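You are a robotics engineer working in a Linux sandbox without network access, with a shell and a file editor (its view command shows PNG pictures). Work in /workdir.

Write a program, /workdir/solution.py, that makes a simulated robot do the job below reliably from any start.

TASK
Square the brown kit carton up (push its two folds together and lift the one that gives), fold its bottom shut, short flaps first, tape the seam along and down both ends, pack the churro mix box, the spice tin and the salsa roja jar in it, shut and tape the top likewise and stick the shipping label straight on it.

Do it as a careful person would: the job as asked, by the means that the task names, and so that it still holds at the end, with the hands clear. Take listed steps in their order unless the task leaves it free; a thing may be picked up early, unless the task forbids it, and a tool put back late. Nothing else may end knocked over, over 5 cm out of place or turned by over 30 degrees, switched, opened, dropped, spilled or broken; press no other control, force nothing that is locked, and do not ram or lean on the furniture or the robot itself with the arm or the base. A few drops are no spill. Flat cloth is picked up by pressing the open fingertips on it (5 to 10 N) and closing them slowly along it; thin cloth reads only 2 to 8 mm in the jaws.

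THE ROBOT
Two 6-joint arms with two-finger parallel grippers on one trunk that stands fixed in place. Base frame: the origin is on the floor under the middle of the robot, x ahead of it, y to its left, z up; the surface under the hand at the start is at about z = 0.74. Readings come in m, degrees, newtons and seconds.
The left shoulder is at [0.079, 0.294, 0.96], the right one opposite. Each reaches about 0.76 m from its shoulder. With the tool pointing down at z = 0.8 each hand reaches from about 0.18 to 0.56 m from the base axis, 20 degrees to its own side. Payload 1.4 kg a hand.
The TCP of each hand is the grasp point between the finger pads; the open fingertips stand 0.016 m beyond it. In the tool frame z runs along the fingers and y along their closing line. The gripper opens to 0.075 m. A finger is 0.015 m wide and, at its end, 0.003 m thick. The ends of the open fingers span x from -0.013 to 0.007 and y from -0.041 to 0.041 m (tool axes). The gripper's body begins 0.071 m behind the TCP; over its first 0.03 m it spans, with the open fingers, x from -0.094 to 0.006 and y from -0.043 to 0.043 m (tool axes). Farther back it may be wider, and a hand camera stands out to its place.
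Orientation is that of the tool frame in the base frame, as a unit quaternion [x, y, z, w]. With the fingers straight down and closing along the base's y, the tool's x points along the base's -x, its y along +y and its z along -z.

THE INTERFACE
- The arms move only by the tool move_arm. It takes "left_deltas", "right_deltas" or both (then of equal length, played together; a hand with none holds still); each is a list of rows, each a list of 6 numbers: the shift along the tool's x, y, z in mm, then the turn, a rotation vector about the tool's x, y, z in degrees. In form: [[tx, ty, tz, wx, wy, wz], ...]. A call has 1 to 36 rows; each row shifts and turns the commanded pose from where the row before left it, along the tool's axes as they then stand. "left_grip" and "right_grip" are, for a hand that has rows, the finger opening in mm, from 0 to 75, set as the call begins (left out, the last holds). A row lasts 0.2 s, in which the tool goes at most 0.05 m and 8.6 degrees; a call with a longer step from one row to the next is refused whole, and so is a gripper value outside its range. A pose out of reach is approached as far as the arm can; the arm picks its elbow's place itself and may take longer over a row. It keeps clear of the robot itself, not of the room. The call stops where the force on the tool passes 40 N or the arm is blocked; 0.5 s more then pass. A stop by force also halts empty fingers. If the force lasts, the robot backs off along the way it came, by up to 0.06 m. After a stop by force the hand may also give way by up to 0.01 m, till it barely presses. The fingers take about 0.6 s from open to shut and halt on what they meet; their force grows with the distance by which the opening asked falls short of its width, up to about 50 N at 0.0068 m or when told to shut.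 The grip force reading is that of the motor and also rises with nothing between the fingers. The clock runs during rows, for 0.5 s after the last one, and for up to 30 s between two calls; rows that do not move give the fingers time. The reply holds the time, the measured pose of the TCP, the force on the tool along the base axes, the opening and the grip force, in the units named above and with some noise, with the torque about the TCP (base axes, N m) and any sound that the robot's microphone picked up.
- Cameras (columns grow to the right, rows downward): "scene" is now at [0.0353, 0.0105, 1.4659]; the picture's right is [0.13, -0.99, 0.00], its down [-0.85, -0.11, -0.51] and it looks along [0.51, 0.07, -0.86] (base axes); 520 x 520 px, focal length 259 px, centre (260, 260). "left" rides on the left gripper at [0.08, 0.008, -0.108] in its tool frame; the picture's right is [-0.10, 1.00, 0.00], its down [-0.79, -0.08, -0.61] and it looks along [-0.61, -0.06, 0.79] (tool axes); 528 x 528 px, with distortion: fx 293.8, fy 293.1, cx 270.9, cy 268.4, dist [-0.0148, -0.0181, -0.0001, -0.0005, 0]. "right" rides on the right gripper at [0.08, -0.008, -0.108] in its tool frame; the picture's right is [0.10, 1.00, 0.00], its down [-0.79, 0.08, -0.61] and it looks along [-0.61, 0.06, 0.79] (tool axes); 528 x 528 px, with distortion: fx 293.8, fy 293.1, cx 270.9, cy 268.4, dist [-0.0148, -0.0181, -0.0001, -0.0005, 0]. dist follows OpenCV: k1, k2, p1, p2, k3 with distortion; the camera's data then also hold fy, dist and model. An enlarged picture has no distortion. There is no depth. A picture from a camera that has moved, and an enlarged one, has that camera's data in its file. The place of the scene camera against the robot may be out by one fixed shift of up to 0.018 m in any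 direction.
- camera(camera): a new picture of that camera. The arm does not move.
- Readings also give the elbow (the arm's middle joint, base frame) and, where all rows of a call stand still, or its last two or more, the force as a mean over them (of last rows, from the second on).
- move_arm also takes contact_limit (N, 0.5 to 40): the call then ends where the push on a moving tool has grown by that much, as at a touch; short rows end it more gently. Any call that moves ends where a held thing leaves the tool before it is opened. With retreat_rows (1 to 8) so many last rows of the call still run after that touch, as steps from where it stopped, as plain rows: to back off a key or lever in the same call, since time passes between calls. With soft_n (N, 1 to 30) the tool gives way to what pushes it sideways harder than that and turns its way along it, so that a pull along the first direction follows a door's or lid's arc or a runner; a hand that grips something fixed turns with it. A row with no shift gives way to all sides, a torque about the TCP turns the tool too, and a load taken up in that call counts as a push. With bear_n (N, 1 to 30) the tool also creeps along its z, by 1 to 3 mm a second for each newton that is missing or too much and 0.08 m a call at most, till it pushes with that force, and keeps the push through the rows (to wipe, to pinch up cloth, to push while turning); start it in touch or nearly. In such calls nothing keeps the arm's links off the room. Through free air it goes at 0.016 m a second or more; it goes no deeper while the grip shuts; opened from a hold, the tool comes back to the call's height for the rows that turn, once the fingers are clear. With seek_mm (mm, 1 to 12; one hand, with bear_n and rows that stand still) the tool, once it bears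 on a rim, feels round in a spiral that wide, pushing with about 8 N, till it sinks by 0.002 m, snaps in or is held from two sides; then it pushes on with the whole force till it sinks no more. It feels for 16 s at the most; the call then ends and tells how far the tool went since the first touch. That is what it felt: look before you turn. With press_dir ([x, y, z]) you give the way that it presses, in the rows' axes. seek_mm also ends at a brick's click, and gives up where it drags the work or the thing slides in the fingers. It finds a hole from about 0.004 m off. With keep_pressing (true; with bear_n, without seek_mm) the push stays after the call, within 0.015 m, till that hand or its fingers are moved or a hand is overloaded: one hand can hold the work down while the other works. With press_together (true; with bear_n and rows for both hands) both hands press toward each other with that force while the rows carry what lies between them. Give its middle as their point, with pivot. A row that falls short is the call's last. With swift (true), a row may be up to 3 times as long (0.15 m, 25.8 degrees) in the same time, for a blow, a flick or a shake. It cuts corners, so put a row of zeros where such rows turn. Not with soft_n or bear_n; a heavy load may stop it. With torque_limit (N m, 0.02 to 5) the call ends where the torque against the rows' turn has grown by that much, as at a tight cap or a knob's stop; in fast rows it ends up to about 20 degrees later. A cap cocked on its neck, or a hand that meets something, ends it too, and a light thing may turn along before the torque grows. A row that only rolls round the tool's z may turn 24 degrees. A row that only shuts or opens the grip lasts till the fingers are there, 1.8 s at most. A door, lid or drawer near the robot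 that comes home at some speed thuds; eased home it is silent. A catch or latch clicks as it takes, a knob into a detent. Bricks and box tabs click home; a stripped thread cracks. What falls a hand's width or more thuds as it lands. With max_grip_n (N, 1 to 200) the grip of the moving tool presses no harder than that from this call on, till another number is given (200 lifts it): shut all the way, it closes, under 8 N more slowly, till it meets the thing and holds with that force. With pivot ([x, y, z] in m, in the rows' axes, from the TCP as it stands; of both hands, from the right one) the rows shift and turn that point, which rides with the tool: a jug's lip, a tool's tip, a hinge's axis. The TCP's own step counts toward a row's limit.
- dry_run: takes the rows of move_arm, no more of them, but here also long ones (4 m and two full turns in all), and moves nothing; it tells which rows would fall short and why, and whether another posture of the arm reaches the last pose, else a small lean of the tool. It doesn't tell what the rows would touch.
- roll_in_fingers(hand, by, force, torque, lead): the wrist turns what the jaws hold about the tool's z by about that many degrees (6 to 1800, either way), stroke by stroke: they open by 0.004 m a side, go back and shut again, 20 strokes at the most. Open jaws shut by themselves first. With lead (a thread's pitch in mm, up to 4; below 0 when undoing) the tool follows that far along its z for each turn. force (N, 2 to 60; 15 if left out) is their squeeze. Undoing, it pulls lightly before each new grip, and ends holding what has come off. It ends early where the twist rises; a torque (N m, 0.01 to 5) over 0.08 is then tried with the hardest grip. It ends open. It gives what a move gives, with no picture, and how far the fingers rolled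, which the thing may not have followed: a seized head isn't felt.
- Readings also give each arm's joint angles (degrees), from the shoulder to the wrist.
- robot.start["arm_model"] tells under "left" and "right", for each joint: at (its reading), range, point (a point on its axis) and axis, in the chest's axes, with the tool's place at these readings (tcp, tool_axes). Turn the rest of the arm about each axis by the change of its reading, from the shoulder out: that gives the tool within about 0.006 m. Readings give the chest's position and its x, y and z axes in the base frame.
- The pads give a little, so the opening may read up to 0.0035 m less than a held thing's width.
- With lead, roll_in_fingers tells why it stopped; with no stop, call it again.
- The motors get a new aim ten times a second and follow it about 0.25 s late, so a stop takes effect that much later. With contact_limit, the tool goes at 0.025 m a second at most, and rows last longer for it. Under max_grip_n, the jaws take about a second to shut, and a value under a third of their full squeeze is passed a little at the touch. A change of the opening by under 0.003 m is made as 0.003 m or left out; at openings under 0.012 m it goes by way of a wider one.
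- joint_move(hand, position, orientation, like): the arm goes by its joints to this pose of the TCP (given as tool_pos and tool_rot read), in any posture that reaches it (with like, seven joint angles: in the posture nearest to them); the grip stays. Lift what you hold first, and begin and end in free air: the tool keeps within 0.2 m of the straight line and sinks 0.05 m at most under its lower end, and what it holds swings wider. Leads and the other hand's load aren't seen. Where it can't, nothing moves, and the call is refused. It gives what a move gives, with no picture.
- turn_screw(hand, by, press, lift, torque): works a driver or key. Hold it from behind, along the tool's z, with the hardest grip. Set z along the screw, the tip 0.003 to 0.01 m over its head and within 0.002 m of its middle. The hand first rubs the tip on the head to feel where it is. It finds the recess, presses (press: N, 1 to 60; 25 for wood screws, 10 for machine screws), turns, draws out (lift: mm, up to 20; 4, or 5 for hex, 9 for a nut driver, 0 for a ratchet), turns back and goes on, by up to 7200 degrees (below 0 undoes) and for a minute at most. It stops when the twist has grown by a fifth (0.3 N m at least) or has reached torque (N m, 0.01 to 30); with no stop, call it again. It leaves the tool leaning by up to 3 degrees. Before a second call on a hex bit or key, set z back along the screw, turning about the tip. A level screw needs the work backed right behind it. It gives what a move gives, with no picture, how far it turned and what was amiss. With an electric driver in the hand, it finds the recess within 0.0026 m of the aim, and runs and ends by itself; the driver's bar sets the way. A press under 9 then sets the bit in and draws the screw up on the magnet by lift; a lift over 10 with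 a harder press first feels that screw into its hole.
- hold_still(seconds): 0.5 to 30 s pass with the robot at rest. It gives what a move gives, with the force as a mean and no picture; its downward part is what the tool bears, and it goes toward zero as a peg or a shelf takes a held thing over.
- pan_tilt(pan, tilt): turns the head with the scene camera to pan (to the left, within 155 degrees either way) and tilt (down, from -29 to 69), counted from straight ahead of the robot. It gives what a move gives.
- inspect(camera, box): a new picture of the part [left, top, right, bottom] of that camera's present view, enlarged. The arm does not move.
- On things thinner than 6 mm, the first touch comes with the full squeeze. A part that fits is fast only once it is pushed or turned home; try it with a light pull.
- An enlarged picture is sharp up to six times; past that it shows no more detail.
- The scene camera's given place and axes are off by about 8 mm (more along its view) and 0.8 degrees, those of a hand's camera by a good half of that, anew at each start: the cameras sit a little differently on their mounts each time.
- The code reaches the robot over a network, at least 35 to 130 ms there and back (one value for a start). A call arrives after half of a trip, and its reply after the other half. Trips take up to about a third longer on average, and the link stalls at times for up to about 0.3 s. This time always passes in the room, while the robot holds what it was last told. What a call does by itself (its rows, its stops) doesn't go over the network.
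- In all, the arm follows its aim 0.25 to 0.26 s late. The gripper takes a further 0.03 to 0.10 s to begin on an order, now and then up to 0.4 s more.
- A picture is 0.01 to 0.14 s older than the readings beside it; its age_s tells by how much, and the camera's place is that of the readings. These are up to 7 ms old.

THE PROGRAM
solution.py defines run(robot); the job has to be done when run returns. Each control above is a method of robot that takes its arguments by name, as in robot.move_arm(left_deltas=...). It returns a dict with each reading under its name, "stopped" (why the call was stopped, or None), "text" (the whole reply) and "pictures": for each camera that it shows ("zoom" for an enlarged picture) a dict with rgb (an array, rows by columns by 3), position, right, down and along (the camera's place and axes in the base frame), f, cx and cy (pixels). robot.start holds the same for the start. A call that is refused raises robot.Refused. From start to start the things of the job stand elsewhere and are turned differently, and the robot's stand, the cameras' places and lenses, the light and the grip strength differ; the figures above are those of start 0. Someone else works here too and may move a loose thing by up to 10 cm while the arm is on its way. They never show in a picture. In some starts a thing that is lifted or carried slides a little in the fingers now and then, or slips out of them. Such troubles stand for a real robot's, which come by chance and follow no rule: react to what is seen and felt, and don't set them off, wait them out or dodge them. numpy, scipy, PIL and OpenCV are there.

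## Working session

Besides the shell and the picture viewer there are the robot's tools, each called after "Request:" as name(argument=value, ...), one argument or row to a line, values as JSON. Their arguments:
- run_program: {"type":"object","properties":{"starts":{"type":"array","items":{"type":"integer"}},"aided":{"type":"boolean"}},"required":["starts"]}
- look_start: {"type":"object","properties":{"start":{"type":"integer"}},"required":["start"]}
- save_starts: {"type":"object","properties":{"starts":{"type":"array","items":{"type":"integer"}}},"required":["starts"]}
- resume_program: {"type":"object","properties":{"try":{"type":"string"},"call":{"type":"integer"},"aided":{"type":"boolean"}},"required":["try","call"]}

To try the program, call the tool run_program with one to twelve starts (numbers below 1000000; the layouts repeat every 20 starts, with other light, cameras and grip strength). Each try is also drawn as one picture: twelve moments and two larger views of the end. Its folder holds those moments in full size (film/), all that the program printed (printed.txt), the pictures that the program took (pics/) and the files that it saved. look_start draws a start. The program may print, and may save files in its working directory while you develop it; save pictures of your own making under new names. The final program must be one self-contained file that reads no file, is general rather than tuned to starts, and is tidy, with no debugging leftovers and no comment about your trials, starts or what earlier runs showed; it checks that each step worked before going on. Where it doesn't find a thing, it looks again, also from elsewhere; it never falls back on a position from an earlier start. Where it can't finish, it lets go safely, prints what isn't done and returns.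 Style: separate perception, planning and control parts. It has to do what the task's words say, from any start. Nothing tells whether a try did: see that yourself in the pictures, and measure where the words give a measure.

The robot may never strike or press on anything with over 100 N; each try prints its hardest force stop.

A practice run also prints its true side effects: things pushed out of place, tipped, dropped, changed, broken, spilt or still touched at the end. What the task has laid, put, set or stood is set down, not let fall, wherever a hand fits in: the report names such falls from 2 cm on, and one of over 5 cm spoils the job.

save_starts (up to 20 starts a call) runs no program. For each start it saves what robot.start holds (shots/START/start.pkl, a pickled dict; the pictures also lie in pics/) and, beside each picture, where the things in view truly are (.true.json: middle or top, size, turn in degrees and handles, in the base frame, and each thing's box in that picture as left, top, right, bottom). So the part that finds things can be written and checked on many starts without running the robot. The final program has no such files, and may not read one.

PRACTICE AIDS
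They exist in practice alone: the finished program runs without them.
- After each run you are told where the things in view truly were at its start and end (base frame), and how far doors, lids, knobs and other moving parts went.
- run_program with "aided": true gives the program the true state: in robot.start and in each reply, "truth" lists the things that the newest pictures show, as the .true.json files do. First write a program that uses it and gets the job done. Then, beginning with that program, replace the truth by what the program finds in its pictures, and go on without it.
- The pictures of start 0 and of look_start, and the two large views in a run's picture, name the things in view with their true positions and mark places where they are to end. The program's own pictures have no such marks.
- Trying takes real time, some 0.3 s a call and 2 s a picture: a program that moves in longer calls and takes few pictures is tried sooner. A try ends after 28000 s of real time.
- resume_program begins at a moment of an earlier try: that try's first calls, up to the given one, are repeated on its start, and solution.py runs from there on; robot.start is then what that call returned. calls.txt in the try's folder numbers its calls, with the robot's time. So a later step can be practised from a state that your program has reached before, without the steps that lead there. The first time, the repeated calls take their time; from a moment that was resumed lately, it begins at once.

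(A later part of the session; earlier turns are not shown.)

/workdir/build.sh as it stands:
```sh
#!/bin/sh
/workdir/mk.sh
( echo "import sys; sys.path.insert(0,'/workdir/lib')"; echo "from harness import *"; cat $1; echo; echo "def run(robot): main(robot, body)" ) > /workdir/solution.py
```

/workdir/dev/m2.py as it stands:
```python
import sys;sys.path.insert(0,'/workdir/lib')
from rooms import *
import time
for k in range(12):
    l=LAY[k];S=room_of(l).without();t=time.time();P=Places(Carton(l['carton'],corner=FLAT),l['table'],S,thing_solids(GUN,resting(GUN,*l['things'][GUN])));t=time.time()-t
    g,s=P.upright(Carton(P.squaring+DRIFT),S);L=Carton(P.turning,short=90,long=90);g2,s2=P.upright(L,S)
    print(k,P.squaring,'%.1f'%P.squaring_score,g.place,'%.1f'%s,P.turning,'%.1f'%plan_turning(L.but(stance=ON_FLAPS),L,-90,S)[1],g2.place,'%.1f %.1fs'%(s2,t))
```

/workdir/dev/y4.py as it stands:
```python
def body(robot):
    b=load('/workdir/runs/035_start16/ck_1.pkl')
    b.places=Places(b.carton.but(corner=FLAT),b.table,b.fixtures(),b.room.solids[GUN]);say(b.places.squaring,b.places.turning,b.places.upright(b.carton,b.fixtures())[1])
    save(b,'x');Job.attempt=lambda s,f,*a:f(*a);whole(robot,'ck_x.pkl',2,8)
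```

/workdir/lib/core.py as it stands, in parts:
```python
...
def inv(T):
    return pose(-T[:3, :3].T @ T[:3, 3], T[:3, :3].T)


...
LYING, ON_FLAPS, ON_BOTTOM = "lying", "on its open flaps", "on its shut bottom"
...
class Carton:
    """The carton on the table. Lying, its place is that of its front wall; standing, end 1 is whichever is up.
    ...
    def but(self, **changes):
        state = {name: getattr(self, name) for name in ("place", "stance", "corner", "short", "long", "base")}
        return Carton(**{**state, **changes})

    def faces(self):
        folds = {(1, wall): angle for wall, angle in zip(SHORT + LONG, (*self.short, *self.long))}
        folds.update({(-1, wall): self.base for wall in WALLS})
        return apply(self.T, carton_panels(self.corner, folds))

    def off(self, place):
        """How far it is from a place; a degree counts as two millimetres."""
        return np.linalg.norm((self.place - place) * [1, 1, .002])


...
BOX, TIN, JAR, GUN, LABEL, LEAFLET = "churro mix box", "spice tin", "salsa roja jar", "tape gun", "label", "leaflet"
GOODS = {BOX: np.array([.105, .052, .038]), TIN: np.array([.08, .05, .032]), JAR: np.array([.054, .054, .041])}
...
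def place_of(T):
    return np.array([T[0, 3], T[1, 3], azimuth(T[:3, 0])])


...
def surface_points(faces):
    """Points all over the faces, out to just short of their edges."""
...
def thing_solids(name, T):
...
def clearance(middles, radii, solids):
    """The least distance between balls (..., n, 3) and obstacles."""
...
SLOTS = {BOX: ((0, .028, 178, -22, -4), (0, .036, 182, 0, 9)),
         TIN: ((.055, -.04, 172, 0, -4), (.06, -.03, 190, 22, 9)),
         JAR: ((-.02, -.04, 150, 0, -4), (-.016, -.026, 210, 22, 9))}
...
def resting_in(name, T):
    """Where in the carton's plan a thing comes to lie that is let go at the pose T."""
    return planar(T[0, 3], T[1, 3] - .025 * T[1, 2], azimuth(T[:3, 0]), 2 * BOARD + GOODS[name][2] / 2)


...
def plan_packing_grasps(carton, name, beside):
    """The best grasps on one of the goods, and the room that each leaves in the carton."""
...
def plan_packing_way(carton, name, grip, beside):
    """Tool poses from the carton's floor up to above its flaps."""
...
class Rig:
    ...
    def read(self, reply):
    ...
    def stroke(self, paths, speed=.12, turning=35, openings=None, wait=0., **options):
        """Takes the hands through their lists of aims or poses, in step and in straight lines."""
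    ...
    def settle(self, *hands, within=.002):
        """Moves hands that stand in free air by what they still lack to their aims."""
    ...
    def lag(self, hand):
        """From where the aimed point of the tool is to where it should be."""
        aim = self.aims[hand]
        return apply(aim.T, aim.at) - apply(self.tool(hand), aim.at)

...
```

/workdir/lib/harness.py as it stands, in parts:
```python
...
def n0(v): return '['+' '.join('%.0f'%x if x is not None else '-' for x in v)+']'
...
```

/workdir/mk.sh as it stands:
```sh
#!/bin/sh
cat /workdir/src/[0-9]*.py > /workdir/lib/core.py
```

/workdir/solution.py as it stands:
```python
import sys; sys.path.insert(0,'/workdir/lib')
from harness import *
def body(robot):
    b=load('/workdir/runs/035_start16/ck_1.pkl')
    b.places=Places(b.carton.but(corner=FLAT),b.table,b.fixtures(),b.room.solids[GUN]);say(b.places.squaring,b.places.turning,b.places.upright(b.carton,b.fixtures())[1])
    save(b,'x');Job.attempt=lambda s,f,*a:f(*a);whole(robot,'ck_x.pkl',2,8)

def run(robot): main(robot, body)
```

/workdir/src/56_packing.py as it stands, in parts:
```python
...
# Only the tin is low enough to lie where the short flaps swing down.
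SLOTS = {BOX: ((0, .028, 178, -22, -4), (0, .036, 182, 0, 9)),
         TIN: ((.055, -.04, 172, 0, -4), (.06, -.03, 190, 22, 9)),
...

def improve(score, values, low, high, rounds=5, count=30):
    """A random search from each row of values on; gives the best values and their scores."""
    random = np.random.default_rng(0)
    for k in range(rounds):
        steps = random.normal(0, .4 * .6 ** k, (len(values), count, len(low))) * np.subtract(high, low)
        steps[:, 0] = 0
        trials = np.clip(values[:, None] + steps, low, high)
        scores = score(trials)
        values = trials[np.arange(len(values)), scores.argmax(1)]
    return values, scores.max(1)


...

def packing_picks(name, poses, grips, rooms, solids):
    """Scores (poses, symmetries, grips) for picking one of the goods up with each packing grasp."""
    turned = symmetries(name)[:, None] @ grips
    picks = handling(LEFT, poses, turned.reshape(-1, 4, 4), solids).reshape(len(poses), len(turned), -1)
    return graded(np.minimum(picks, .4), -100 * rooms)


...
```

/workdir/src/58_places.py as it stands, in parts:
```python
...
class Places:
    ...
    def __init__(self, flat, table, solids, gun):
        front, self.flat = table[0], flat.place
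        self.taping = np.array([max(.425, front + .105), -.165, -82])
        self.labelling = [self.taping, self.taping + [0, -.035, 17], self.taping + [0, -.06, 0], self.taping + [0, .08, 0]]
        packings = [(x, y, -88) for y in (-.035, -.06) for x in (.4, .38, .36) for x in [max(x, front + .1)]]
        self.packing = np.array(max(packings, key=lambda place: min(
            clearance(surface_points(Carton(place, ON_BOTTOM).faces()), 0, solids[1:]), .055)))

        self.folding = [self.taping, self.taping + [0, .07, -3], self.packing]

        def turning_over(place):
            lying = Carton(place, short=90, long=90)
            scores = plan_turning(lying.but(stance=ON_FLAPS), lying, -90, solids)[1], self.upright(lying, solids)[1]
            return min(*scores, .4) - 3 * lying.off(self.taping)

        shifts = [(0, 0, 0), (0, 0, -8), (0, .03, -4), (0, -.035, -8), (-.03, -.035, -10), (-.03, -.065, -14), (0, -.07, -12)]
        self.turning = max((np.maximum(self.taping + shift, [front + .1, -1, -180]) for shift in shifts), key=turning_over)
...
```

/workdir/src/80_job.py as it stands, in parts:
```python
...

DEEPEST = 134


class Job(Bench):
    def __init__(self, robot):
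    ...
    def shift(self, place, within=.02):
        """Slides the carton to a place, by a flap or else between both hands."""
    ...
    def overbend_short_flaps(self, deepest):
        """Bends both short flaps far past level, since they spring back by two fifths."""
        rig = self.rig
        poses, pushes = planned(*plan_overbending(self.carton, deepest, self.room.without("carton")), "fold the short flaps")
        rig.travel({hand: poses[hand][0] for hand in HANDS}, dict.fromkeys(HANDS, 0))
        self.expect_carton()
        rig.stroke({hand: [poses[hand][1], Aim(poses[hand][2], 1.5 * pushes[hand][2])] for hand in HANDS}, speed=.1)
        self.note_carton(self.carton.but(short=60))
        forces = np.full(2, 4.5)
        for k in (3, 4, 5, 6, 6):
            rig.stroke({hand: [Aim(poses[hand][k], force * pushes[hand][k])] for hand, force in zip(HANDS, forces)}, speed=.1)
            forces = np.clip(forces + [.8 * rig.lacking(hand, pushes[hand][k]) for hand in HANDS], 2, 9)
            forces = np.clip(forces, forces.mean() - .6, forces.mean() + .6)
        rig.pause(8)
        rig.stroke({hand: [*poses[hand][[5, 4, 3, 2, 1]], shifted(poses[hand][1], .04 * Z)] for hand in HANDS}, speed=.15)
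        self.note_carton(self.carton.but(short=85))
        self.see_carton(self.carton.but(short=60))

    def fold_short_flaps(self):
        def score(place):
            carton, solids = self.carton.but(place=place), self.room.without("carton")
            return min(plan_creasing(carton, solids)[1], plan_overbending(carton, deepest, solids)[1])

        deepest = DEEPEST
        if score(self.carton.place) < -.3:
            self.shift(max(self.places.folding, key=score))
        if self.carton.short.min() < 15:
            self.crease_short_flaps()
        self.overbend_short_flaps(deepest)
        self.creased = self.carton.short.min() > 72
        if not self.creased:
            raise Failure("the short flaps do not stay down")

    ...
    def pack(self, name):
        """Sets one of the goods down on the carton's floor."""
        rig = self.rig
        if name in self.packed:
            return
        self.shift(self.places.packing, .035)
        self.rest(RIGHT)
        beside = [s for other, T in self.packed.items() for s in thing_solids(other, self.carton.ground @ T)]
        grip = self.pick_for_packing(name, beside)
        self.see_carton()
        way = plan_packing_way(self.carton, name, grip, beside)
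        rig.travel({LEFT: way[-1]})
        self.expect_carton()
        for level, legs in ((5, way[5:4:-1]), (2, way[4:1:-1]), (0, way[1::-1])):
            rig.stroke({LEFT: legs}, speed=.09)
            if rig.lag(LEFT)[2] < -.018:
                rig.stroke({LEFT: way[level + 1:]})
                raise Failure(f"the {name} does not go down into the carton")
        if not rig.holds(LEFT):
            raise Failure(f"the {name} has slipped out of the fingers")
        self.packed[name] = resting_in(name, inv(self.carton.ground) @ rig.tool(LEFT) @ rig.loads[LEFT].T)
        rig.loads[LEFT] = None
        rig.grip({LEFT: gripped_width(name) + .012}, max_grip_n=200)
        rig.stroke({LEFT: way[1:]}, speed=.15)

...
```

```bash
cd /workdir; cat > dev/t4.py <<'E'
import sys;sys.path.insert(0,'/workdir/lib')
from harness import *
import core
for S in ({BOX: ((0, -.042, 178, 0, -4), (0, -.03, 182, 22, 9)),TIN: ((.055, .03, 170, -22, -4), (.06, .04, 188, 0, 9)),JAR: ((-.018, .026, 150, -22, -6), (-.012, .04, 210, 0, 9))},
  {BOX: ((0, .034, 178, -25, -4), (0, .04, 182, 0, 9)),TIN: ((.06, -.04, 172, 0, -4), (.063, -.03, 190, 22, 9)),JAR: ((-.016, -.04, 150, 0, -6), (-.01, -.026, 215, 22, 9))}):
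  core.SLOTS.update(S)
  for place in ((.4,-.035,-88),(.36,-.06,-88),(.46,-.04,-88),(.45,-.04,-78),(.46,0,-95)):
    c=Carton(place,ON_BOTTOM);beside=[];print(place,end='')
    for n in GOODS:
        g,r=plan_packing_grasps(c,n,beside);way=plan_packing_way(c,n,g[0],beside);T=resting_in(n,inv(c.ground)@way[0]@inv(g[0]))
        L=inv(c.ground)@way[0];print('  ',n[:3],n0(r[:3]*1e3),n0(place_of(T)*[1e3,1e3,1]),n0(L[:3,2]*100),end='');beside+=thing_solids(n,c.ground@T)
    print()
E
python dev/t4.py
```

```text
(0.4, -0.035, -88)   chu [8 5] [0 -37 -178] [27 -26 -93]   spi [7 6 6] [55 40 177] [71 23 -67]   sal [6 5] [-14 40 174] [-8 29 -95]
(0.36, -0.06, -88)   chu [8 7] [-0 -37 -178] [26 -27 -93]   spi [7 6 5] [55 40 177] [71 23 -67]   sal [5 4] [-14 41 171] [-7 31 -95]
(0.46, -0.04, -88)   chu [1 -1] [0 -41 179] [39 -23 -89]   spi [8 8 8] [59 44 -178] [53 32 -78]   sal [8 6] [-17 46 -179] [-9 38 -92]
(0.45, -0.04, -78)   chu [4 2] [0 -37 -177] [31 -21 -93]   spi [7 6 5] [55 40 177] [71 23 -67]   sal [6 5] [-13 41 -178] [-5 33 -94]
(0.46, 0, -95)   chu [5] [0 -36 -177] [29 -22 -93]   spi [7 5 5] [55 40 177] [71 23 -67]   sal [5 5] [-18 40 150] [-2 23 -97]
(0.4, -0.035, -88)   chu [12 11 9] [0 45 -179] [1 41 -91]   spi [7 6 6] [60 -39 -168] [74 -15 -66]   sal [2] [-11 -29 -155] [2 -10 -99]
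(0.36, -0.06, -88)   chu [11 10 9] [-0 44 -179] [1 40 -92]   spi [8 7 7] [61 -37 176] [55 -27 -79]   sal [3] [-11 -27 -153] [3 -9 -100]
(0.46, -0.04, -88)   chu [12 11 9] [-0 44 177] [-4 41 -91]   spi [6 5 4] [61 -38 -167] [72 -14 -68]   sal [-2 -3] [-12 -26 -157] [6 1 -100]
(0.45, -0.04, -78)   chu [12 11 9] [-0 44 176] [-1 40 -92]   spi [6 6 6] [62 -39 -168] [61 -21 -76]   sal [-1 -2] [-14 -43 -143] [39 -2 -92]
(0.46, 0, -95)   chu [12 12 9] [0 44 177] [-2 41 -91]   spi [2 2 2] [60 -37 -169] [77 -6 -64]   sal [1 0 -1] [-12 -28 -153] [3 -6 -100]
```

```bash
cd /workdir; python - <<'E'
p='src/56_packing.py';s=open(p).read()
old=s[s.index("SLOTS = {"):s.index("def improve")]
new='''SLOTS = {BOX: ((0, -.042, 178, 0, -4), (0, -.032, 182, 22, 6)),
         TIN: ((.058, .03, 170, -22, -4), (.062, .04, 188, 0, 9)),
         JAR: ((-.018, .026, 150, -22, -6), (-.013, .04, 210, 0, 9))}


'''
s=s.replace(old,new)
s=s.replace('''def packing_picks(''','''def roominess(carton):
    return min(.006, *(plan_packing_grasps(carton, name, [])[1][0] for name in (BOX, JAR)))


def packing_picks(''')
open(p,'w').write(s)
p='src/58_places.py';s=open(p).read()
old=s[s.index("        packings = "):s.index("        self.folding")]
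new='''        packings = [Carton((x, y, -90), ON_BOTTOM) for y in (-.035, -.06, -.01) for x in {max(x, front + .1) for x in (.4, .37)}]
        self.packing = max(packings, key=lambda carton: 5 * roominess(carton) + carton.place[0] / 100
                           + min(clearance(surface_points(carton.faces()), 0, solids[1:]), .055)).place
'''
s=s.replace(old,new);open(p,'w').write(s)
p='src/80_job.py';s=open(p).read()
s=s.replace("        self.shift(self.places.packing, .035)\n","""        if self.carton.off(self.places.packing) > .05 or roominess(self.carton) < roominess(self.carton.but(place=self.places.packing)) - .002:
            self.shift(self.places.packing, .012)
""")
s=s.replace("DEEPEST = 134\n\n\n","").replace("        deepest = DEEPEST\n","        deepest = 148 if self.packed else 152\n").replace("self.carton.short.min() > 72","self.carton.short.min() > 80").replace("self.carton.but(short=85))\n        self.see","self.carton.but(short=88))\n        self.see")
s=s.replace("""            rig.stroke({LEFT: legs}, speed=.09)
            if rig.lag(LEFT)[2] < -.018:""","""            rig.stroke({LEFT: legs}, speed=.09)
            if level == 2:
                rig.settle(LEFT)
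            if rig.lag(LEFT)[2] < -.018:""")
open(p,'w').write(s)
E
./mk.sh; python dev/m2.py; sed -n 1,210p src/70_bench.py
```

```text
0 [  0.43  -0.08 -95.  ] 1.8 [  0.4   -0.04 -78.  ] 0.6 [  0.42  -0.17 -90.  ] 0.7 [  0.4   -0.16 -75.  ] 0.4 5.3s
1 [  0.43  -0.08 -95.  ] 1.9 [  0.4   -0.04 -78.  ] 0.6 [  0.42  -0.17 -90.  ] 0.7 [  0.4   -0.16 -75.  ] 0.4 5.1s
2 [   0.43   -0.08 -102.  ] 1.9 [  0.43  -0.05 -68.  ] 0.5 [  0.43  -0.17 -90.  ] 0.7 [  0.43  -0.16 -75.  ] 0.2 4.7s
3 [  0.37  -0.05 -95.  ] 1.9 [  0.37  -0.1  -80.  ] -0.2 [  0.4   -0.23 -96.  ] 0.5 [  0.37  -0.16 -75.  ] 0.4 6.0s
4 [  0.43  -0.08 -95.  ] 1.8 [  0.4   -0.04 -78.  ] 0.6 [  0.42  -0.17 -90.  ] 0.7 [  0.4   -0.16 -75.  ] 0.4 5.4s
5 [   0.49   -0.11 -102.  ] 1.9 [  0.47  -0.05 -68.  ] 0.6 [  0.48  -0.17 -82.  ] 0.6 [  0.47  -0.01 -90.  ] 0.5 4.9s
6 [  0.51  -0.17 -98.  ] 1.7 [  0.46  -0.05 -68.  ] 0.6 [  0.47  -0.17 -90.  ] 0.7 [  0.46  -0.01 -90.  ] 0.7 4.7s
7 [  0.43  -0.08 -95.  ] 1.9 [  0.4   -0.04 -78.  ] 0.6 [  0.42  -0.17 -90.  ] 0.7 [  0.4   -0.16 -75.  ] 0.4 5.1s
8 [   0.4    -0.11 -102.  ] 1.9 [  0.4   -0.04 -78.  ] 0.6 [  0.42  -0.17 -90.  ] 0.7 [  0.4   -0.16 -75.  ] 0.4 5.6s
9 [   0.43   -0.08 -102.  ] 1.9 [  0.4   -0.04 -78.  ] 0.5 [  0.42  -0.17 -90.  ] 0.7 [  0.4   -0.16 -75.  ] 0.4 5.0s
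10 [   0.37   -0.14 -102.  ] 1.8 [  0.37  -0.1  -80.  ] 0.6 [  0.42  -0.17 -90.  ] 0.4 [  0.37  -0.16 -75.  ] 0.7 6.5s
11 [   0.46   -0.08 -102.  ] 1.9 [  0.41  -0.04 -78.  ] 0.6 [  0.42  -0.17 -90.  ] 0.7 [  0.41  -0.16 -75.  ] 0.4 4.2s


# ======================================================================================
# Control: keeping track of the things on the table, and carrying them
# ======================================================================================

SURE, LIKELY = .4, .3  # the least fits at which a thing counts as seen
NEAR, FAR = (.02, .02, 8), (.12, .12, 30)


def planned(plan, score, what):
    if score <= -9:
        raise Failure(f"no way to {what}")
    return plan


class Bench:
    def __init__(self, robot):
        self.room = Room()
        self.rig = Rig(robot, self.room)
        self.table = None
        self.carton = None
        self.poses, self.homes = {}, {}
        self.packed = {}  # poses in the carton
        self.lost = set()

    def rest(self, *hands):
        goals = {hand: rest_pose(hand) for hand in hands if gap(self.rig.tool(hand), rest_pose(hand))[0] > .04}
        if goals:
            self.rig.travel(goals)

    def idle_hands(self):
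        return [hand for hand in HANDS if self.rig.idle(hand)]

    def overview(self):
        return [self.rig.view("scene", CORNERS * [.3, .24, .04] + [.5, y, TABLE + .04]) for y in (.25, -.17, -.6)]

    def survey(self):
        """Finds all things and calibrates the arms and cameras on them."""
        rig, room = self.rig, self.room
        room.solids["unknown"] = UNKNOWN
        rig.face_table()
        rig.travel({hand: rest_pose(hand) for hand in HANDS}, dict.fromkeys(HANDS, OPEN))
        views = self.overview()
        self.table, (carton, fit) = find_table(views), find_flat_carton(views)
        if fit < .15:
            raise Failure("the flat carton is not to be seen")
        carton = carton.place
        found = {name: find_thing(views, name, whereabouts(name, carton, self.table)) for name in SHAPES}
        looks = [look_poses(hand, apply(planar(*carton, TABLE), [.075 - .11 * SIDE[hand], 0, 0]), room.without(), 5)
                 for hand in HANDS]
        for poses in zip(*looks):
            rig.travel(dict(zip(HANDS, poses)))
            views += [rig.view(hand) for hand in HANDS]
        calibration, carton, places, share = calibrate(views, carton, {n: p for n, (p, q) in found.items() if q > SURE})
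        if share < .6:
            raise Failure("the cameras do not agree on the things' places")
        rig.recalibrate(calibration)
        self.table = find_table(views[:3])
        room.solids[LEAFLET] = leaflet_solids(find_leaflet(views[:3], carton)[0])
        self.note_carton(Carton(carton, corner=FLAT))
        self.poses = {}
        for name, place in places.items():
            self.confirm(name, views, resting(name, *place))
        for name in sorted(set(SHAPES) - set(self.poses)):
            self.find(name, whereabouts(name, carton, self.table), views)
        room.solids["feeder"] = [solid(self.poses[LABEL], FEEDER_SIZE, FEEDER_MIDDLE)]
        del room.solids["unknown"]

    def note(self, name, T):
        self.poses[name], self.room.solids[name] = T, thing_solids(name, T)
        self.lost.discard(name)

    def note_carton(self, carton):
        self.carton, self.room.solids["carton"] = carton, sheets(carton.faces())

    def sight_carton(self, *guesses):
        """The best fit of the carton in a new view, near the first guess or else far around all."""
        views = [self.rig.view("scene", self.carton.T[:3, 3] + CORNERS * [.2, .25, .1])]
        fits = [fit_carton(views, guesses[0], NEAR)]
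        if fits[0][1] < .5:
            fits += [fit_carton(views, guess, FAR) for guess in guesses]
        return max(fits, key=lambda found: found[1])

    def see_carton(self, *other_guesses):
        """Measures the carton, with the idle hands out of the way where they hide too much of it."""
        carton, fit = self.sight_carton(self.carton, *other_guesses)
        if fit < SURE and self.idle_hands():
            self.rest(*self.idle_hands())
            carton, fit = self.sight_carton(self.carton, *other_guesses)
        if fit > LIKELY:
            self.note_carton(carton)
        return fit > LIKELY

    def expect_carton(self):
        """Makes sure that the carton has stayed in its place while the hands came to it."""
        carton, fit = self.sight_carton(self.carton)
        if fit > SURE and carton.off(self.carton.place) > .016:
            self.note_carton(carton)
            raise Failure("the carton is not where it was")

    def confirm(self, name, views, T):
        """Whether the views show the thing about at this pose; if so, its true pose is noted."""
        place, fit = fit_thing(views, name, place_of(T), (.012, .012, 8))
        if fit > SURE:
            self.note(name, resting(name, *place))
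        return fit > SURE

    def find(self, name, where=None, views=()):
        """Looks for a thing with the scene camera, then with the idle hands from above."""
        rig, where = self.rig, where or on_table(self.table)
        others = [apply(T, ROLL * (other == GUN)) for other, T in self.poses.items()
                  if other != name and other in self.room.solids]

        def allowed(x, y):
            return np.all([where(x, y)] + [np.hypot(x - p[0], y - p[1]) > .035 for p in others], 0)

        if not views:
            self.rest(*self.idle_hands())
        views = list(views) or self.overview()
        lookouts = [(hand, np.array([self.table[0] + depth, SIDE[hand] * y, TABLE]))
                    for hand in sorted(self.idle_hands(), reverse=name == GUN)
                    for depth, y in ((.15, .15), (.25, .05), (.15, .35 if hand == LEFT else .5))]
        for hand, target in [(None, None)] + lookouts:
            if hand:
                self.rest(*set(self.idle_hands()) - {hand})
                rig.travel({hand: look_poses(hand, target, self.room.without(), 1)[0]})
                views.append(rig.view(hand))
            place, fit = max((find_thing(some, name, allowed) for some in (views, views[-1:])), key=lambda found: found[1])
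            if fit > SURE:
                return self.note(name, resting(name, *place))
        raise Failure(f"the {name} is not to be seen")

    def take(self, hand, name, grasp):
        """Picks a thing up; false if it is not where it was or is missed."""
        rig = self.rig
        rig.travel({hand: backed(self.poses[name] @ grasp, APPROACH)}, {hand: OPEN})
        if not self.confirm(name, [rig.view(hand)], self.poses[name]):
            return False
        at = self.poses[name] @ grasp
        rig.stroke({hand: [backed(at, .045), at]}, wait=.2)
        if gap(rig.tool(hand), at)[0] < .012:
            rig.grip({hand: 0}, max_grip_n=SQUEEZES[name])
            if abs(rig.widths[hand] - gripped_width(name)) < .006:
                del self.room.solids[name]
                self.homes.setdefault(name, self.poses[name])
                rig.loads[hand] = Load(name, inv(rig.tool(hand)) @ self.poses[name], WEIGHTS[name], ROLL * (name == GUN))
                rig.stroke({hand: [shifted(at, (.05 if name == GUN else .02) * Z)]})
                return True
        rig.grip({hand: OPEN}, max_grip_n=200)
        rig.stroke({hand: [backed(at, APPROACH)]})
        return False

    def put(self, hand, goal):
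        """Sets what the hand holds down at the goal and backs away."""
        rig, load = self.rig, self.rig.loads[hand]
        at = goal @ inv(load.T)
        rig.travel({hand: shifted(at, (.04 if load.name == GUN else .02) * Z)})
        rig.stroke({hand: [shifted(at, -.002 * Z)]}, speed=.08)
        if not rig.holds(hand):
            raise Failure(f"the {load.name} has slipped out of the fingers")
        rig.loads[hand] = None
        rig.stroke({hand: [at]})
        rig.grip({hand: OPEN}, max_grip_n=200)
        self.note(load.name, resting(load.name, *place_of(rig.tool(hand) @ load.T)))
        rig.stroke({hand: [backed(at, APPROACH)]}, speed=.2)
        if not self.confirm(load.name, [rig.view(hand)], self.poses[load.name]):
            self.find(load.name)

    def carry(self, name, choose, hands=HANDS):
        """Carries a thing to the best of the goals; choose() gives these and their costs."""
        for _ in range(3):
            hand, grasp, goal = plan_transfer(name, self.poses[name], *choose(), self.room.without(name), hands)
            self.rest(*set(self.idle_hands()) - {hand})
            if self.take(hand, name, grasp):
                return self.put(hand, goal)
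            self.find(name)
        raise Failure(f"the {name} could not be picked up")

    def back_off(self):
        """Draws the hands back from whatever they touch, each the way that gains it most room."""
        rig, solids = self.rig, self.room.without()
        for hand in HANDS:
            if rig.loads[hand] and not rig.holds(hand):
                self.lost.add(rig.loads[hand].name)
                rig.loads[hand] = None
            if not rig.loads[hand] and rig.openings[hand] < rig.widths[hand] - .0015:
                rig.grip({hand: min(rig.widths[hand] + .015, OPEN)}, max_grip_n=200)
        rig.stroke({hand: [rig.tool(hand)] for hand in HANDS})
        for _ in range(3):
            paths = {}
            for hand in HANDS:
                T = rig.tool(hand)
                ways = unit([Z, -T[:3, 2], Z - T[:3, 2], Z - T[:3, 2] + SIDE[hand] * Y - X])
                margin, room = ease(hand, np.array([T] + [shifted(T, .045 * way) for way in ways]), rig.balls(hand), solids)
                if room[0] < .025 and (margin[1:] > 0).any():
                    paths[hand] = [shifted(T, .045 * ways[room[1:].argmax()])]
            if paths:
                rig.stroke(paths, speed=.08)

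    def let_go(self):
        """Frees the hands, sets down what they hold and takes them to their rests."""
        self.back_off()
        for hand in HANDS:
            load = self.rig.loads[hand]
            if load and load.name != LABEL:
                self.put(hand, self.poses[load.name])
        self.rest(*HANDS)
```

```bash
cd /workdir; sed -i 's/2,8)/2,11)/' dev/y4.py; sed -i 's/Job.attempt=lambda s,f,\*a:f(\*a);//' dev/y4.py; N=7 timeout 570 ./dd 0 1 2 3 4 5 6 7 8 9 10 11; ./build.sh dev/y4.py
```

```text
== 0
== time 593 cpu 62 pics 71 beyond []
== 1
== time 605 cpu 68 pics 71 beyond []
== 2
== time 604 cpu 76 pics 71 beyond []
== 3
[59 109s] FAIL stand_up/roll_up/lead/planned no way to take the carton by a flap
[63 114s] FAIL stand_up/roll_up/lead/planned no way to take the carton by a flap
[65 115s] FAIL stand_up/roll_up/lead/planned no way to take the carton by a flap
[67 117s] FAIL stand_up/roll_up/lead/planned no way to take the carton by a flap
  File "/workdir/lib/core.py", line 2514, in roll_up
  File "/workdir/lib/core.py", line 2484, in lead
== 4
== time 603 cpu 82 pics 69 beyond []
== 5
== time 593 cpu 56 pics 73 beyond [(341, 'left', -2), (343, 'left', -2)]
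== 6
== time 604 cpu 65 pics 71 beyond []
== 7
== time 601 cpu 74 pics 71 beyond []
== 8
== time 615 cpu 92 pics 71 beyond []
== 9
== time 571 cpu 71 pics 65 beyond []
== 10
== time 572 cpu 68 pics 67 beyond []
== 11
== time 580 cpu 67 pics 69 beyond []
```

Request:
resume_program(
  try="035_start16",
  call=53,
  aided=true,
)

```text
start 16: the program ran to its end; ended at 256 s after 120 calls; force stops 0; side effects: none; picture: runs/046_start16/film.png
truly, at the start (base frame, m): brown kit carton middle [0.528, -0.083, 0.742], turned -94.0 degrees; churro mix box middle [0.439, 0.095, 0.759], turned 136.0 degrees; brown kit carton inside top [0.483, -0.08, 0.818], turned -94.0 degrees; spice tin middle [0.568, 0.252, 0.756], turned -12.0 degrees; salsa roja jar middle [0.424, 0.303, 0.76], turned 141.0 degrees; shipping label middle [0.665, 0.175, 0.815], turned -90.0 degrees; brown kit carton front bottom flap middle [0.439, -0.077, 0.742], turned to 0.0 degrees (shut 90.0, open 0.0); brown kit carton left bottom flap middle [0.445, -0.042, 0.748], turned to 0.0 degrees (shut 90.0, open 0.0); brown kit carton back bottom flap middle [0.429, -0.226, 0.751], turned to 0.0 degrees (shut 90.0, open 0.0); brown kit carton left wall middle [0.53, -0.048, 0.748], turned to 2.0 degrees (shut 90.0, open 0.0); brown kit carton back wall middle [0.518, -0.232, 0.751], turned to 178.0 degrees (shut 90.0, open 0.0); brown kit carton left top flap middle [0.615, -0.053, 0.748], turned to 0.0 degrees (shut 90.0, open 0.0); brown kit carton front top flap middle [0.616, -0.089, 0.742], turned to 0.0 degrees (shut 90.0, open 0.0); brown kit carton back top flap middle [0.606, -0.238, 0.751], turned to 0.0 degrees (shut 90.0, open 0.0); folded teal t-shirt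 middle [0.576, 0.738, 0.791], turned -90.0 degrees
truly, at the end (base frame, m): brown kit carton middle [0.446, -0.165, 0.866], turned -101.0 degrees; churro mix box middle [0.505, 0.385, 0.759], turned 150.0 degrees; brown kit carton inside top [0.521, -0.179, 0.911], turned -101.0 degrees; spice tin middle [0.568, 0.252, 0.756], turned -12.0 degrees; salsa roja jar middle [0.424, 0.303, 0.76], turned 141.0 degrees; shipping label middle [0.665, 0.175, 0.815], turned -90.0 degrees; brown kit carton right wall middle [0.5, -0.291, 0.866], turned to 88.6 degrees (shut 90.0, open 0.0); brown kit carton right bottom flap middle [0.508, -0.254, 0.914], turned to 88.5 degrees (shut 90.0, open 0.0); brown kit carton front bottom flap middle [0.447, -0.165, 0.955], turned to 1.5 degrees (shut 90.0, open 0.0)
truly, parts that move: brown kit carton front bottom flap turns from 90 (shut) to 0 (open) degrees: 0 at the start, -7.8 to 3.9 on the way, 1.5 at the end; brown kit carton left bottom flap turns from 90 (shut) to 0 (open) degrees: 0 at the start, 0 to 146.4 on the way, 88 at the end; brown kit carton back bottom flap turns from 90 (shut) to 0 (open) degrees: 0 at the start, -10 to 90.3 on the way, 49.9 at the end; brown kit carton left wall turns from 90 (shut) to 0 (open) degrees: 2 at the start, 2 to 92.4 on the way, 91.2 at the end; brown kit carton back wall turns from 90 (shut) to 0 (open) degrees: 178 at the start, 87.6 to 178 on the way, 88.8 at the end; brown kit carton left top flap turns from 90 (shut) to 0 (open) degrees: 0 at the start, 0 to 1.2 on the way, 1.2 at the end; brown kit carton front top flap turns from 90 (shut) to 0 (open) degrees: 0 at the start, -5.4 to 9.7 on the way, -1.8 at the end; brown kit carton back top flap turns from 90 (shut)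 to 0 (open) degrees: 0 at the start, 0 to 6 on the way, 0.2 at the end
```

```bash
cd /workdir; cat runs/046_start16/log.txt | cut -c1-150 | tail -n +10 | grep -v "^  *[~^]\|expect_carton" | head -90
```

```text
[104 164s]  see fold_short_flaps/overbend_short_flaps 0.81 on its op [449 -35 -79] c92 [88 89 -2 2] err [-3 4 1] c87 [-2 89 -2 88]
[115 178s]  see shift/lead 0.52 on its op [460 -161 -83] c91 [78 89 -2 2] err [-2 5 0] c87 [-0 89 -1 88]
[135 205s]  confirm tape  True [524 -494 60] [18 23 1]
[139 210s]  see seal/tape 0.48 on its op [497 -201 -101] c94 [90 90 90 90] err [-4 1 -0] c88 [-0 89 50 128]
[141 216s] sight [] True at [168 3 -39] true [176 3 -31] box[4 -1 0] F [0 -1 0] e [10 3 9]
[142 217s] glide [ -0.185 112.      0.012] None at [137 1 -47] true [143 1 -39] box[4 -1 0] F [0 -1 0] e [10 3 9]
[143 219s] bear [ -0.185 112.   ] False at [125 12 -58] true [125 -10 -31] box[10 3 2] F [-4 -1 0] e [26 18 -8]
[144 220s] bear [ -0.185 112.      8.   ] False at [125 9 -35] true [125 -30 -8] box[18 9 6] F [-6 -3 1] e [33 19 -8]
[145 221s] bear [ -0.145 112.   ] False at [74 -15 13] true [65 -46 38] box[18 9 6] F [5 -7 5] e [33 19 -8]
[146 223s] glide [ -0.185 112.      0.035] None at [159 1 -47] true [151 -43 -21] box[18 9 6] F [0 -0 0] e [33 19 -8]
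[147 223s] sight [] True at [155 7 -53] true [151 -43 -21] box[18 9 6] F [0 -0 0] e [28 25 -14]
[148 224s] glide [ -0.185 112.      0.012] None at [137 3 -43] true [134 -45 -11] box[18 8 6] F [-0 0 -1] e [28 25 -14]
[149 225s] bear [ -0.185 112.   ] False at [126 5 -42] true [126 -44 -9] box[21 10 7] F [-6 -0 -0] e [31 26 -15]
[150 226s] bear [ -0.185 112.      8.   ] False at [125 6 -39] true [127 -45 -4] box[21 11 7] F [-7 -1 -0] e [34 26 -16]
[151 227s] bear [ -0.145 112.   ] False at [92 -12 -1] true [85 -49 32] box[16 9 6] F [0 -4 3] e [34 26 -16]
[152 228s] glide [ -0.185 112.      0.035] None at [160 0 -46] true [149 -44 -13] box[15 7 5] F [-1 1 -1] e [34 26 -16]
[153 228s] sight [] True at [157 3 -48] true [149 -44 -13] box[15 7 5] F [-1 1 -1] e [30 28 -18]
[154 230s] glide [ -0.185 112.      0.012] None at [137 3 -45] true [130 -41 -7] box[15 7 5] F [1 -1 0] e [30 28 -18]
[155 231s] bear [ -0.185 112.   ] False at [126 4 -41] true [128 -42 -4] box[17 9 6] F [-7 1 -2] e [30 28 -18]
[156 232s] bear [ -0.185 112.      8.   ] False at [126 5 -41] true [126 -46 -3] box[19 10 7] F [-8 -1 -0] e [31 28 -18]
[157 233s] bear [ -0.145 112.   ] False at [92 -13 -2] true [87 -49 34] box[14 8 5] F [0 -4 2] e [31 28 -18]
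[158 234s] glide [ -0.185 112.      0.035] None at [159 -0 -47] true [150 -45 -12] box[13 7 5] F [-0 0 -0] e [31 28 -18]
[158 234s] FAIL _run_code/whole/seal/tape the tape did not take on the right wall
[167 248s]  confirm tape  True [540 -485 63] [22 32 2]
[169 251s]  see whole/recover 0.65 on its op [520 -174 -101] c90 [89 89 50 3] err [-2 6 -0] c91 [2 88 50 88]
[169 251s] FAIL seal/shift/lead/planned no way to take the carton by a flap
[171 255s]  see whole/recover 0.60 on its op [518 -173 -102] c90 [93 90 52 5] err [-4 6 -1] c91 [2 88 50 88]
[171 255s] FAIL seal/shift/lead/planned no way to take the carton by a flap
[173 256s]  see whole/recover 0.66 on its op [518 -173 -101] c90 [92 88 52 6] err [-4 6 -0] c91 [2 88 50 88]
[173 256s] FAIL seal/shift/lead/planned no way to take the carton by a flap
Traceback (most recent call last):
  File "/workdir/lib/core.py", line 2504, in shift
    self.lead(goal, plan, self.weight() / 2 * unit(goal.T[:3, 3] - self.carton.T[:3, 3]))
  File "/workdir/lib/core.py", line 2484, in lead
    hand, (*poses, entry, exit) = planned(*plan, "take the carton by a flap")
  File "/workdir/lib/core.py", line 2027, in planned
    raise Failure(f"no way to {what}")
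core.Failure: no way to take the carton by a flap
[173 256s] end
```

```bash
cd /workdir; grep -A45 "^11[67] " runs/046_start16/trace.txt | cut -c1-215 | head -26; cat src/75_roller.py
```

```text
116 182s seal/shut_long_flaps/travel L lag[0 -3 -2] F[2 1 -0] w60 R lag[-0 -0 2] F[1 3 2] w0 | [386 -176 866] -83 90 c87 [-0 89 -1 88]  
120 184s seal/shut_long_flaps/stroke L lag[1 -4 -3] F[1 1 2] w60 | [386 -176 866] -83 90 c87 [-0 89 -1 88]  
121 186s seal/shut_long_flaps/grip L lag[0 -2 -2] F[1 1 0] w2 | [383 -176 866] -83 90 c87 [-0 89 -1 87]  
122 188s shut_long_flaps/fold/stroke R lag[-1 -9 -14] F[1 7 2] w0 L lag[-3 -1 -5] F[-5 -8 0] w3 | [381 -176 866] -85 89 c88 [1 89 29 87]  
123 188s shut_long_flaps/fold/stroke R lag[1 1 -9] F[1 9 3] w0 L lag[-2 -8 -4] F[4 -1 7] w3 | [375 -177 866] -86 88 c87 [4 89 38 87]  
124 190s shut_long_flaps/fold/stroke R lag[3 11 1] F[1 8 4] w0 L lag[-2 -14 -5] F[-5 -7 2] w2 | [367 -177 866] -86 89 c87 [4 89 44 87]  
125 191s shut_long_flaps/fold/stroke R lag[4 23 18] F[2 6 8] w0 L lag[-2 -15 -5] F[-1 -1 4] w2 | [366 -177 866] -86 90 c87 [3 89 50 87]  
126 192s seal/shut_long_flaps/stroke L lag[-1 -10 -2] F[8 4 3] w2 R lag[9 10 -7] F[0 2 19] w0 | [370 -177 866] -86 90 c87 [1 90 90 90]  
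127 193s seal/shut_long_flaps/grip L lag[-1 -4 -2] F[1 1 0] w60 | [371 -177 866] -86 90 c87 [1 90 90 90]  
128 196s shut_long_flaps/fold/stroke L lag[-17 19 -9] F[-4 -4 -1] w60 R lag[7 -45 -53] F[-1 5 9] w0 | [404 -168 866] -104 90 c92 [-8 113 73 89]  
129 196s shut_long_flaps/fold/stroke L lag[-14 5 -11] F[-7 -5 -1] w60 R lag[12 -41 -54] F[-1 0 12] w0 | [407 -169 866] -104 90 c92 [-7 114 73 89]  
130 197s shut_long_flaps/fold/stroke L lag[-12 -5 -11] F[2 -1 1] w60 R lag[14 -38 -55] F[-2 -1 11] w0 | [409 -170 866] -104 90 c92 [-7 114 72 89]  
131 198s shut_long_flaps/fold/stroke L lag[-11 -12 -11] F[-0 -3 2] w50 R lag[16 -34 -55] F[-3 -2 9] w0 | [412 -171 866] -104 90 c92 [-5 114 71 89]  
132 199s shut_long_flaps/fold/stroke L lag[-9 -15 1] F[-5 -7 3] w37 R lag[18 -29 -54] F[-2 3 10] w0 | [415 -171 866] -105 90 c92 [-4 114 70 89]  
133 201s seal/shut_long_flaps/stroke L lag[-7 -14 -10] F[-1 -3 16] w36 R lag[-1 -0 -4] F[-0 -2 -1] w0 | [414 -180 866] -105 90 c90 [1 86 50 113]  
134 205s take_gun/take/travel R lag[-1 0 -0] F[-5 -8 -0] w75 | [426 -187 866] -101 90 c87 [-1 89 50 127]  
136 207s take_gun/take/stroke R lag[0 0 3] F[-0 -0 0] w75 | [426 -187 866] -101 90 c87 [-1 89 50 127]  
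137 208s take_gun/take/grip R lag[0 0 1] F[0 1 0] w22 | [426 -187 866] -101 90 c87 [-1 89 50 127]  
138 210s take_gun/take/stroke R lag[-2 -3 -8] F[-2 -3 -8] w22 | [426 -187 867] -101 90 c88 [-0 89 50 128]  
140 216s seal/tape/travel R lag[-1 0 -0] F[1 1 -3] w22 | [426 -187 866] -101 90 c88 [-0 89 50 129]  
142 217s wrapd/glide/stroke R lag[-1 1 1] F[-1 -1 -2] w22 | [426 -187 866] -101 90 c88 [-0 89 50 129]  
143 219s wrapd/bear/stroke R lag[-17 -3 7] F[5 0 -2] w22 | [431 -186 867] -99 90 c92 [1 89 50 129]  
144 220s wrapd/bear/stroke R lag[-8 8 14] F[6 2 -1] w22 | [439 -185 869] -95 90 c92 [2 89 50 131]  
145 221s wrapd/bear/stroke R lag[-52 -15 21] F[-1 -2 -6] w22 | [439 -185 869] -95 90 c92 [2 89 50 132]  
146 223s wrapd/glide/stroke R lag[-1 1 1] F[-1 -2 -1] w22 | [439 -185 868] -95 90 c92 [2 89 50 133]  
148 224s wrapd/glide/stroke R lag[-1 3 5] F[3 3 -5] w22 | [439 -186 868] -95 90 c92 [2 89 50 133]  


# ======================================================================================
# Control: the tape gun's roller
# ======================================================================================

LAYING = 6.5  # the force with which tape is rolled on


class Roller:
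    """Guides the roller along the tape's way. Sight and touch tell by how much it is off its reckoned place."""

    def __init__(self, rig, carton):
        self.rig, self.carton = rig, carton
        self.error, self.doubt = np.zeros(3), .012 ** 2 * np.eye(3)
        self.drag = 0.

    def learn(self, direction, value, noise):
        gain = self.doubt @ direction / (direction @ self.doubt @ direction + noise ** 2)
        self.error = self.error + gain * (value - self.error @ direction)
        self.doubt = self.doubt - np.outer(gain, direction @ self.doubt)

    def sight(self):
        """Measures the gun with the scene camera; false if its hub is hidden."""
        gun = self.rig.tool(RIGHT) @ self.rig.loads[RIGHT].T
        view = self.rig.view("scene", apply(gun, HUB) + .06 * CORNERS, bare=[RIGHT])
        values, directions, fit = find_hub(view, gun)
        if fit > SURE:
            for direction, value in zip(directions, values):
                self.learn(direction, value, .002)
        return fit > SURE

    def aim(self, along, elevation, off=0., force=0., drag=0.):
        gun, push = on_seam(self.carton, along, elevation, off)
        held = self.rig.loads[RIGHT].T
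        way = np.cross(push, gun[:3, 2])
        return Aim(shifted(gun, -self.error) @ inv(held), force * push + drag * way, apply(held, ROLLER))

    def glide(self, *steps, speed=.12):
        """Takes the roller through places (along, elevation, off) without pressing."""
        self.rig.stroke({RIGHT: [self.aim(*step) for step in steps]}, speed=speed)

    def bear(self, along, elevation, force=LAYING, rolling=True):
        """Rolls to the place under the force, or comes down on it; true if tape was heard to run."""
        rig = self.rig
        rig.stroke({RIGHT: [self.aim(along, elevation, 0, force, rolling * self.drag)]}, speed=.1)
        gun, push = on_seam(self.carton, along, elevation)
        exerted = rig.exerted(RIGHT)
        self.doubt = self.doubt + .003 ** 2 * np.outer(push, push)
        if exerted @ push > 1.5:
            self.learn(push, (self.error + rig.lag(RIGHT)) @ push, .001)
        self.drag = np.clip(exerted @ np.cross(push, gun[:3, 2]), -1.5, 2.5)
        return rig.heard("rip")

    def stick(self, start, end, elevation):
        """Presses tape on a wall and rolls it on; true if it took."""
        ran = self.bear(start, elevation, rolling=False)
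        if not ran:
            ran = self.bear(start, elevation, LAYING + 1.5, rolling=False)
        return self.bear(end, elevation) or ran
```

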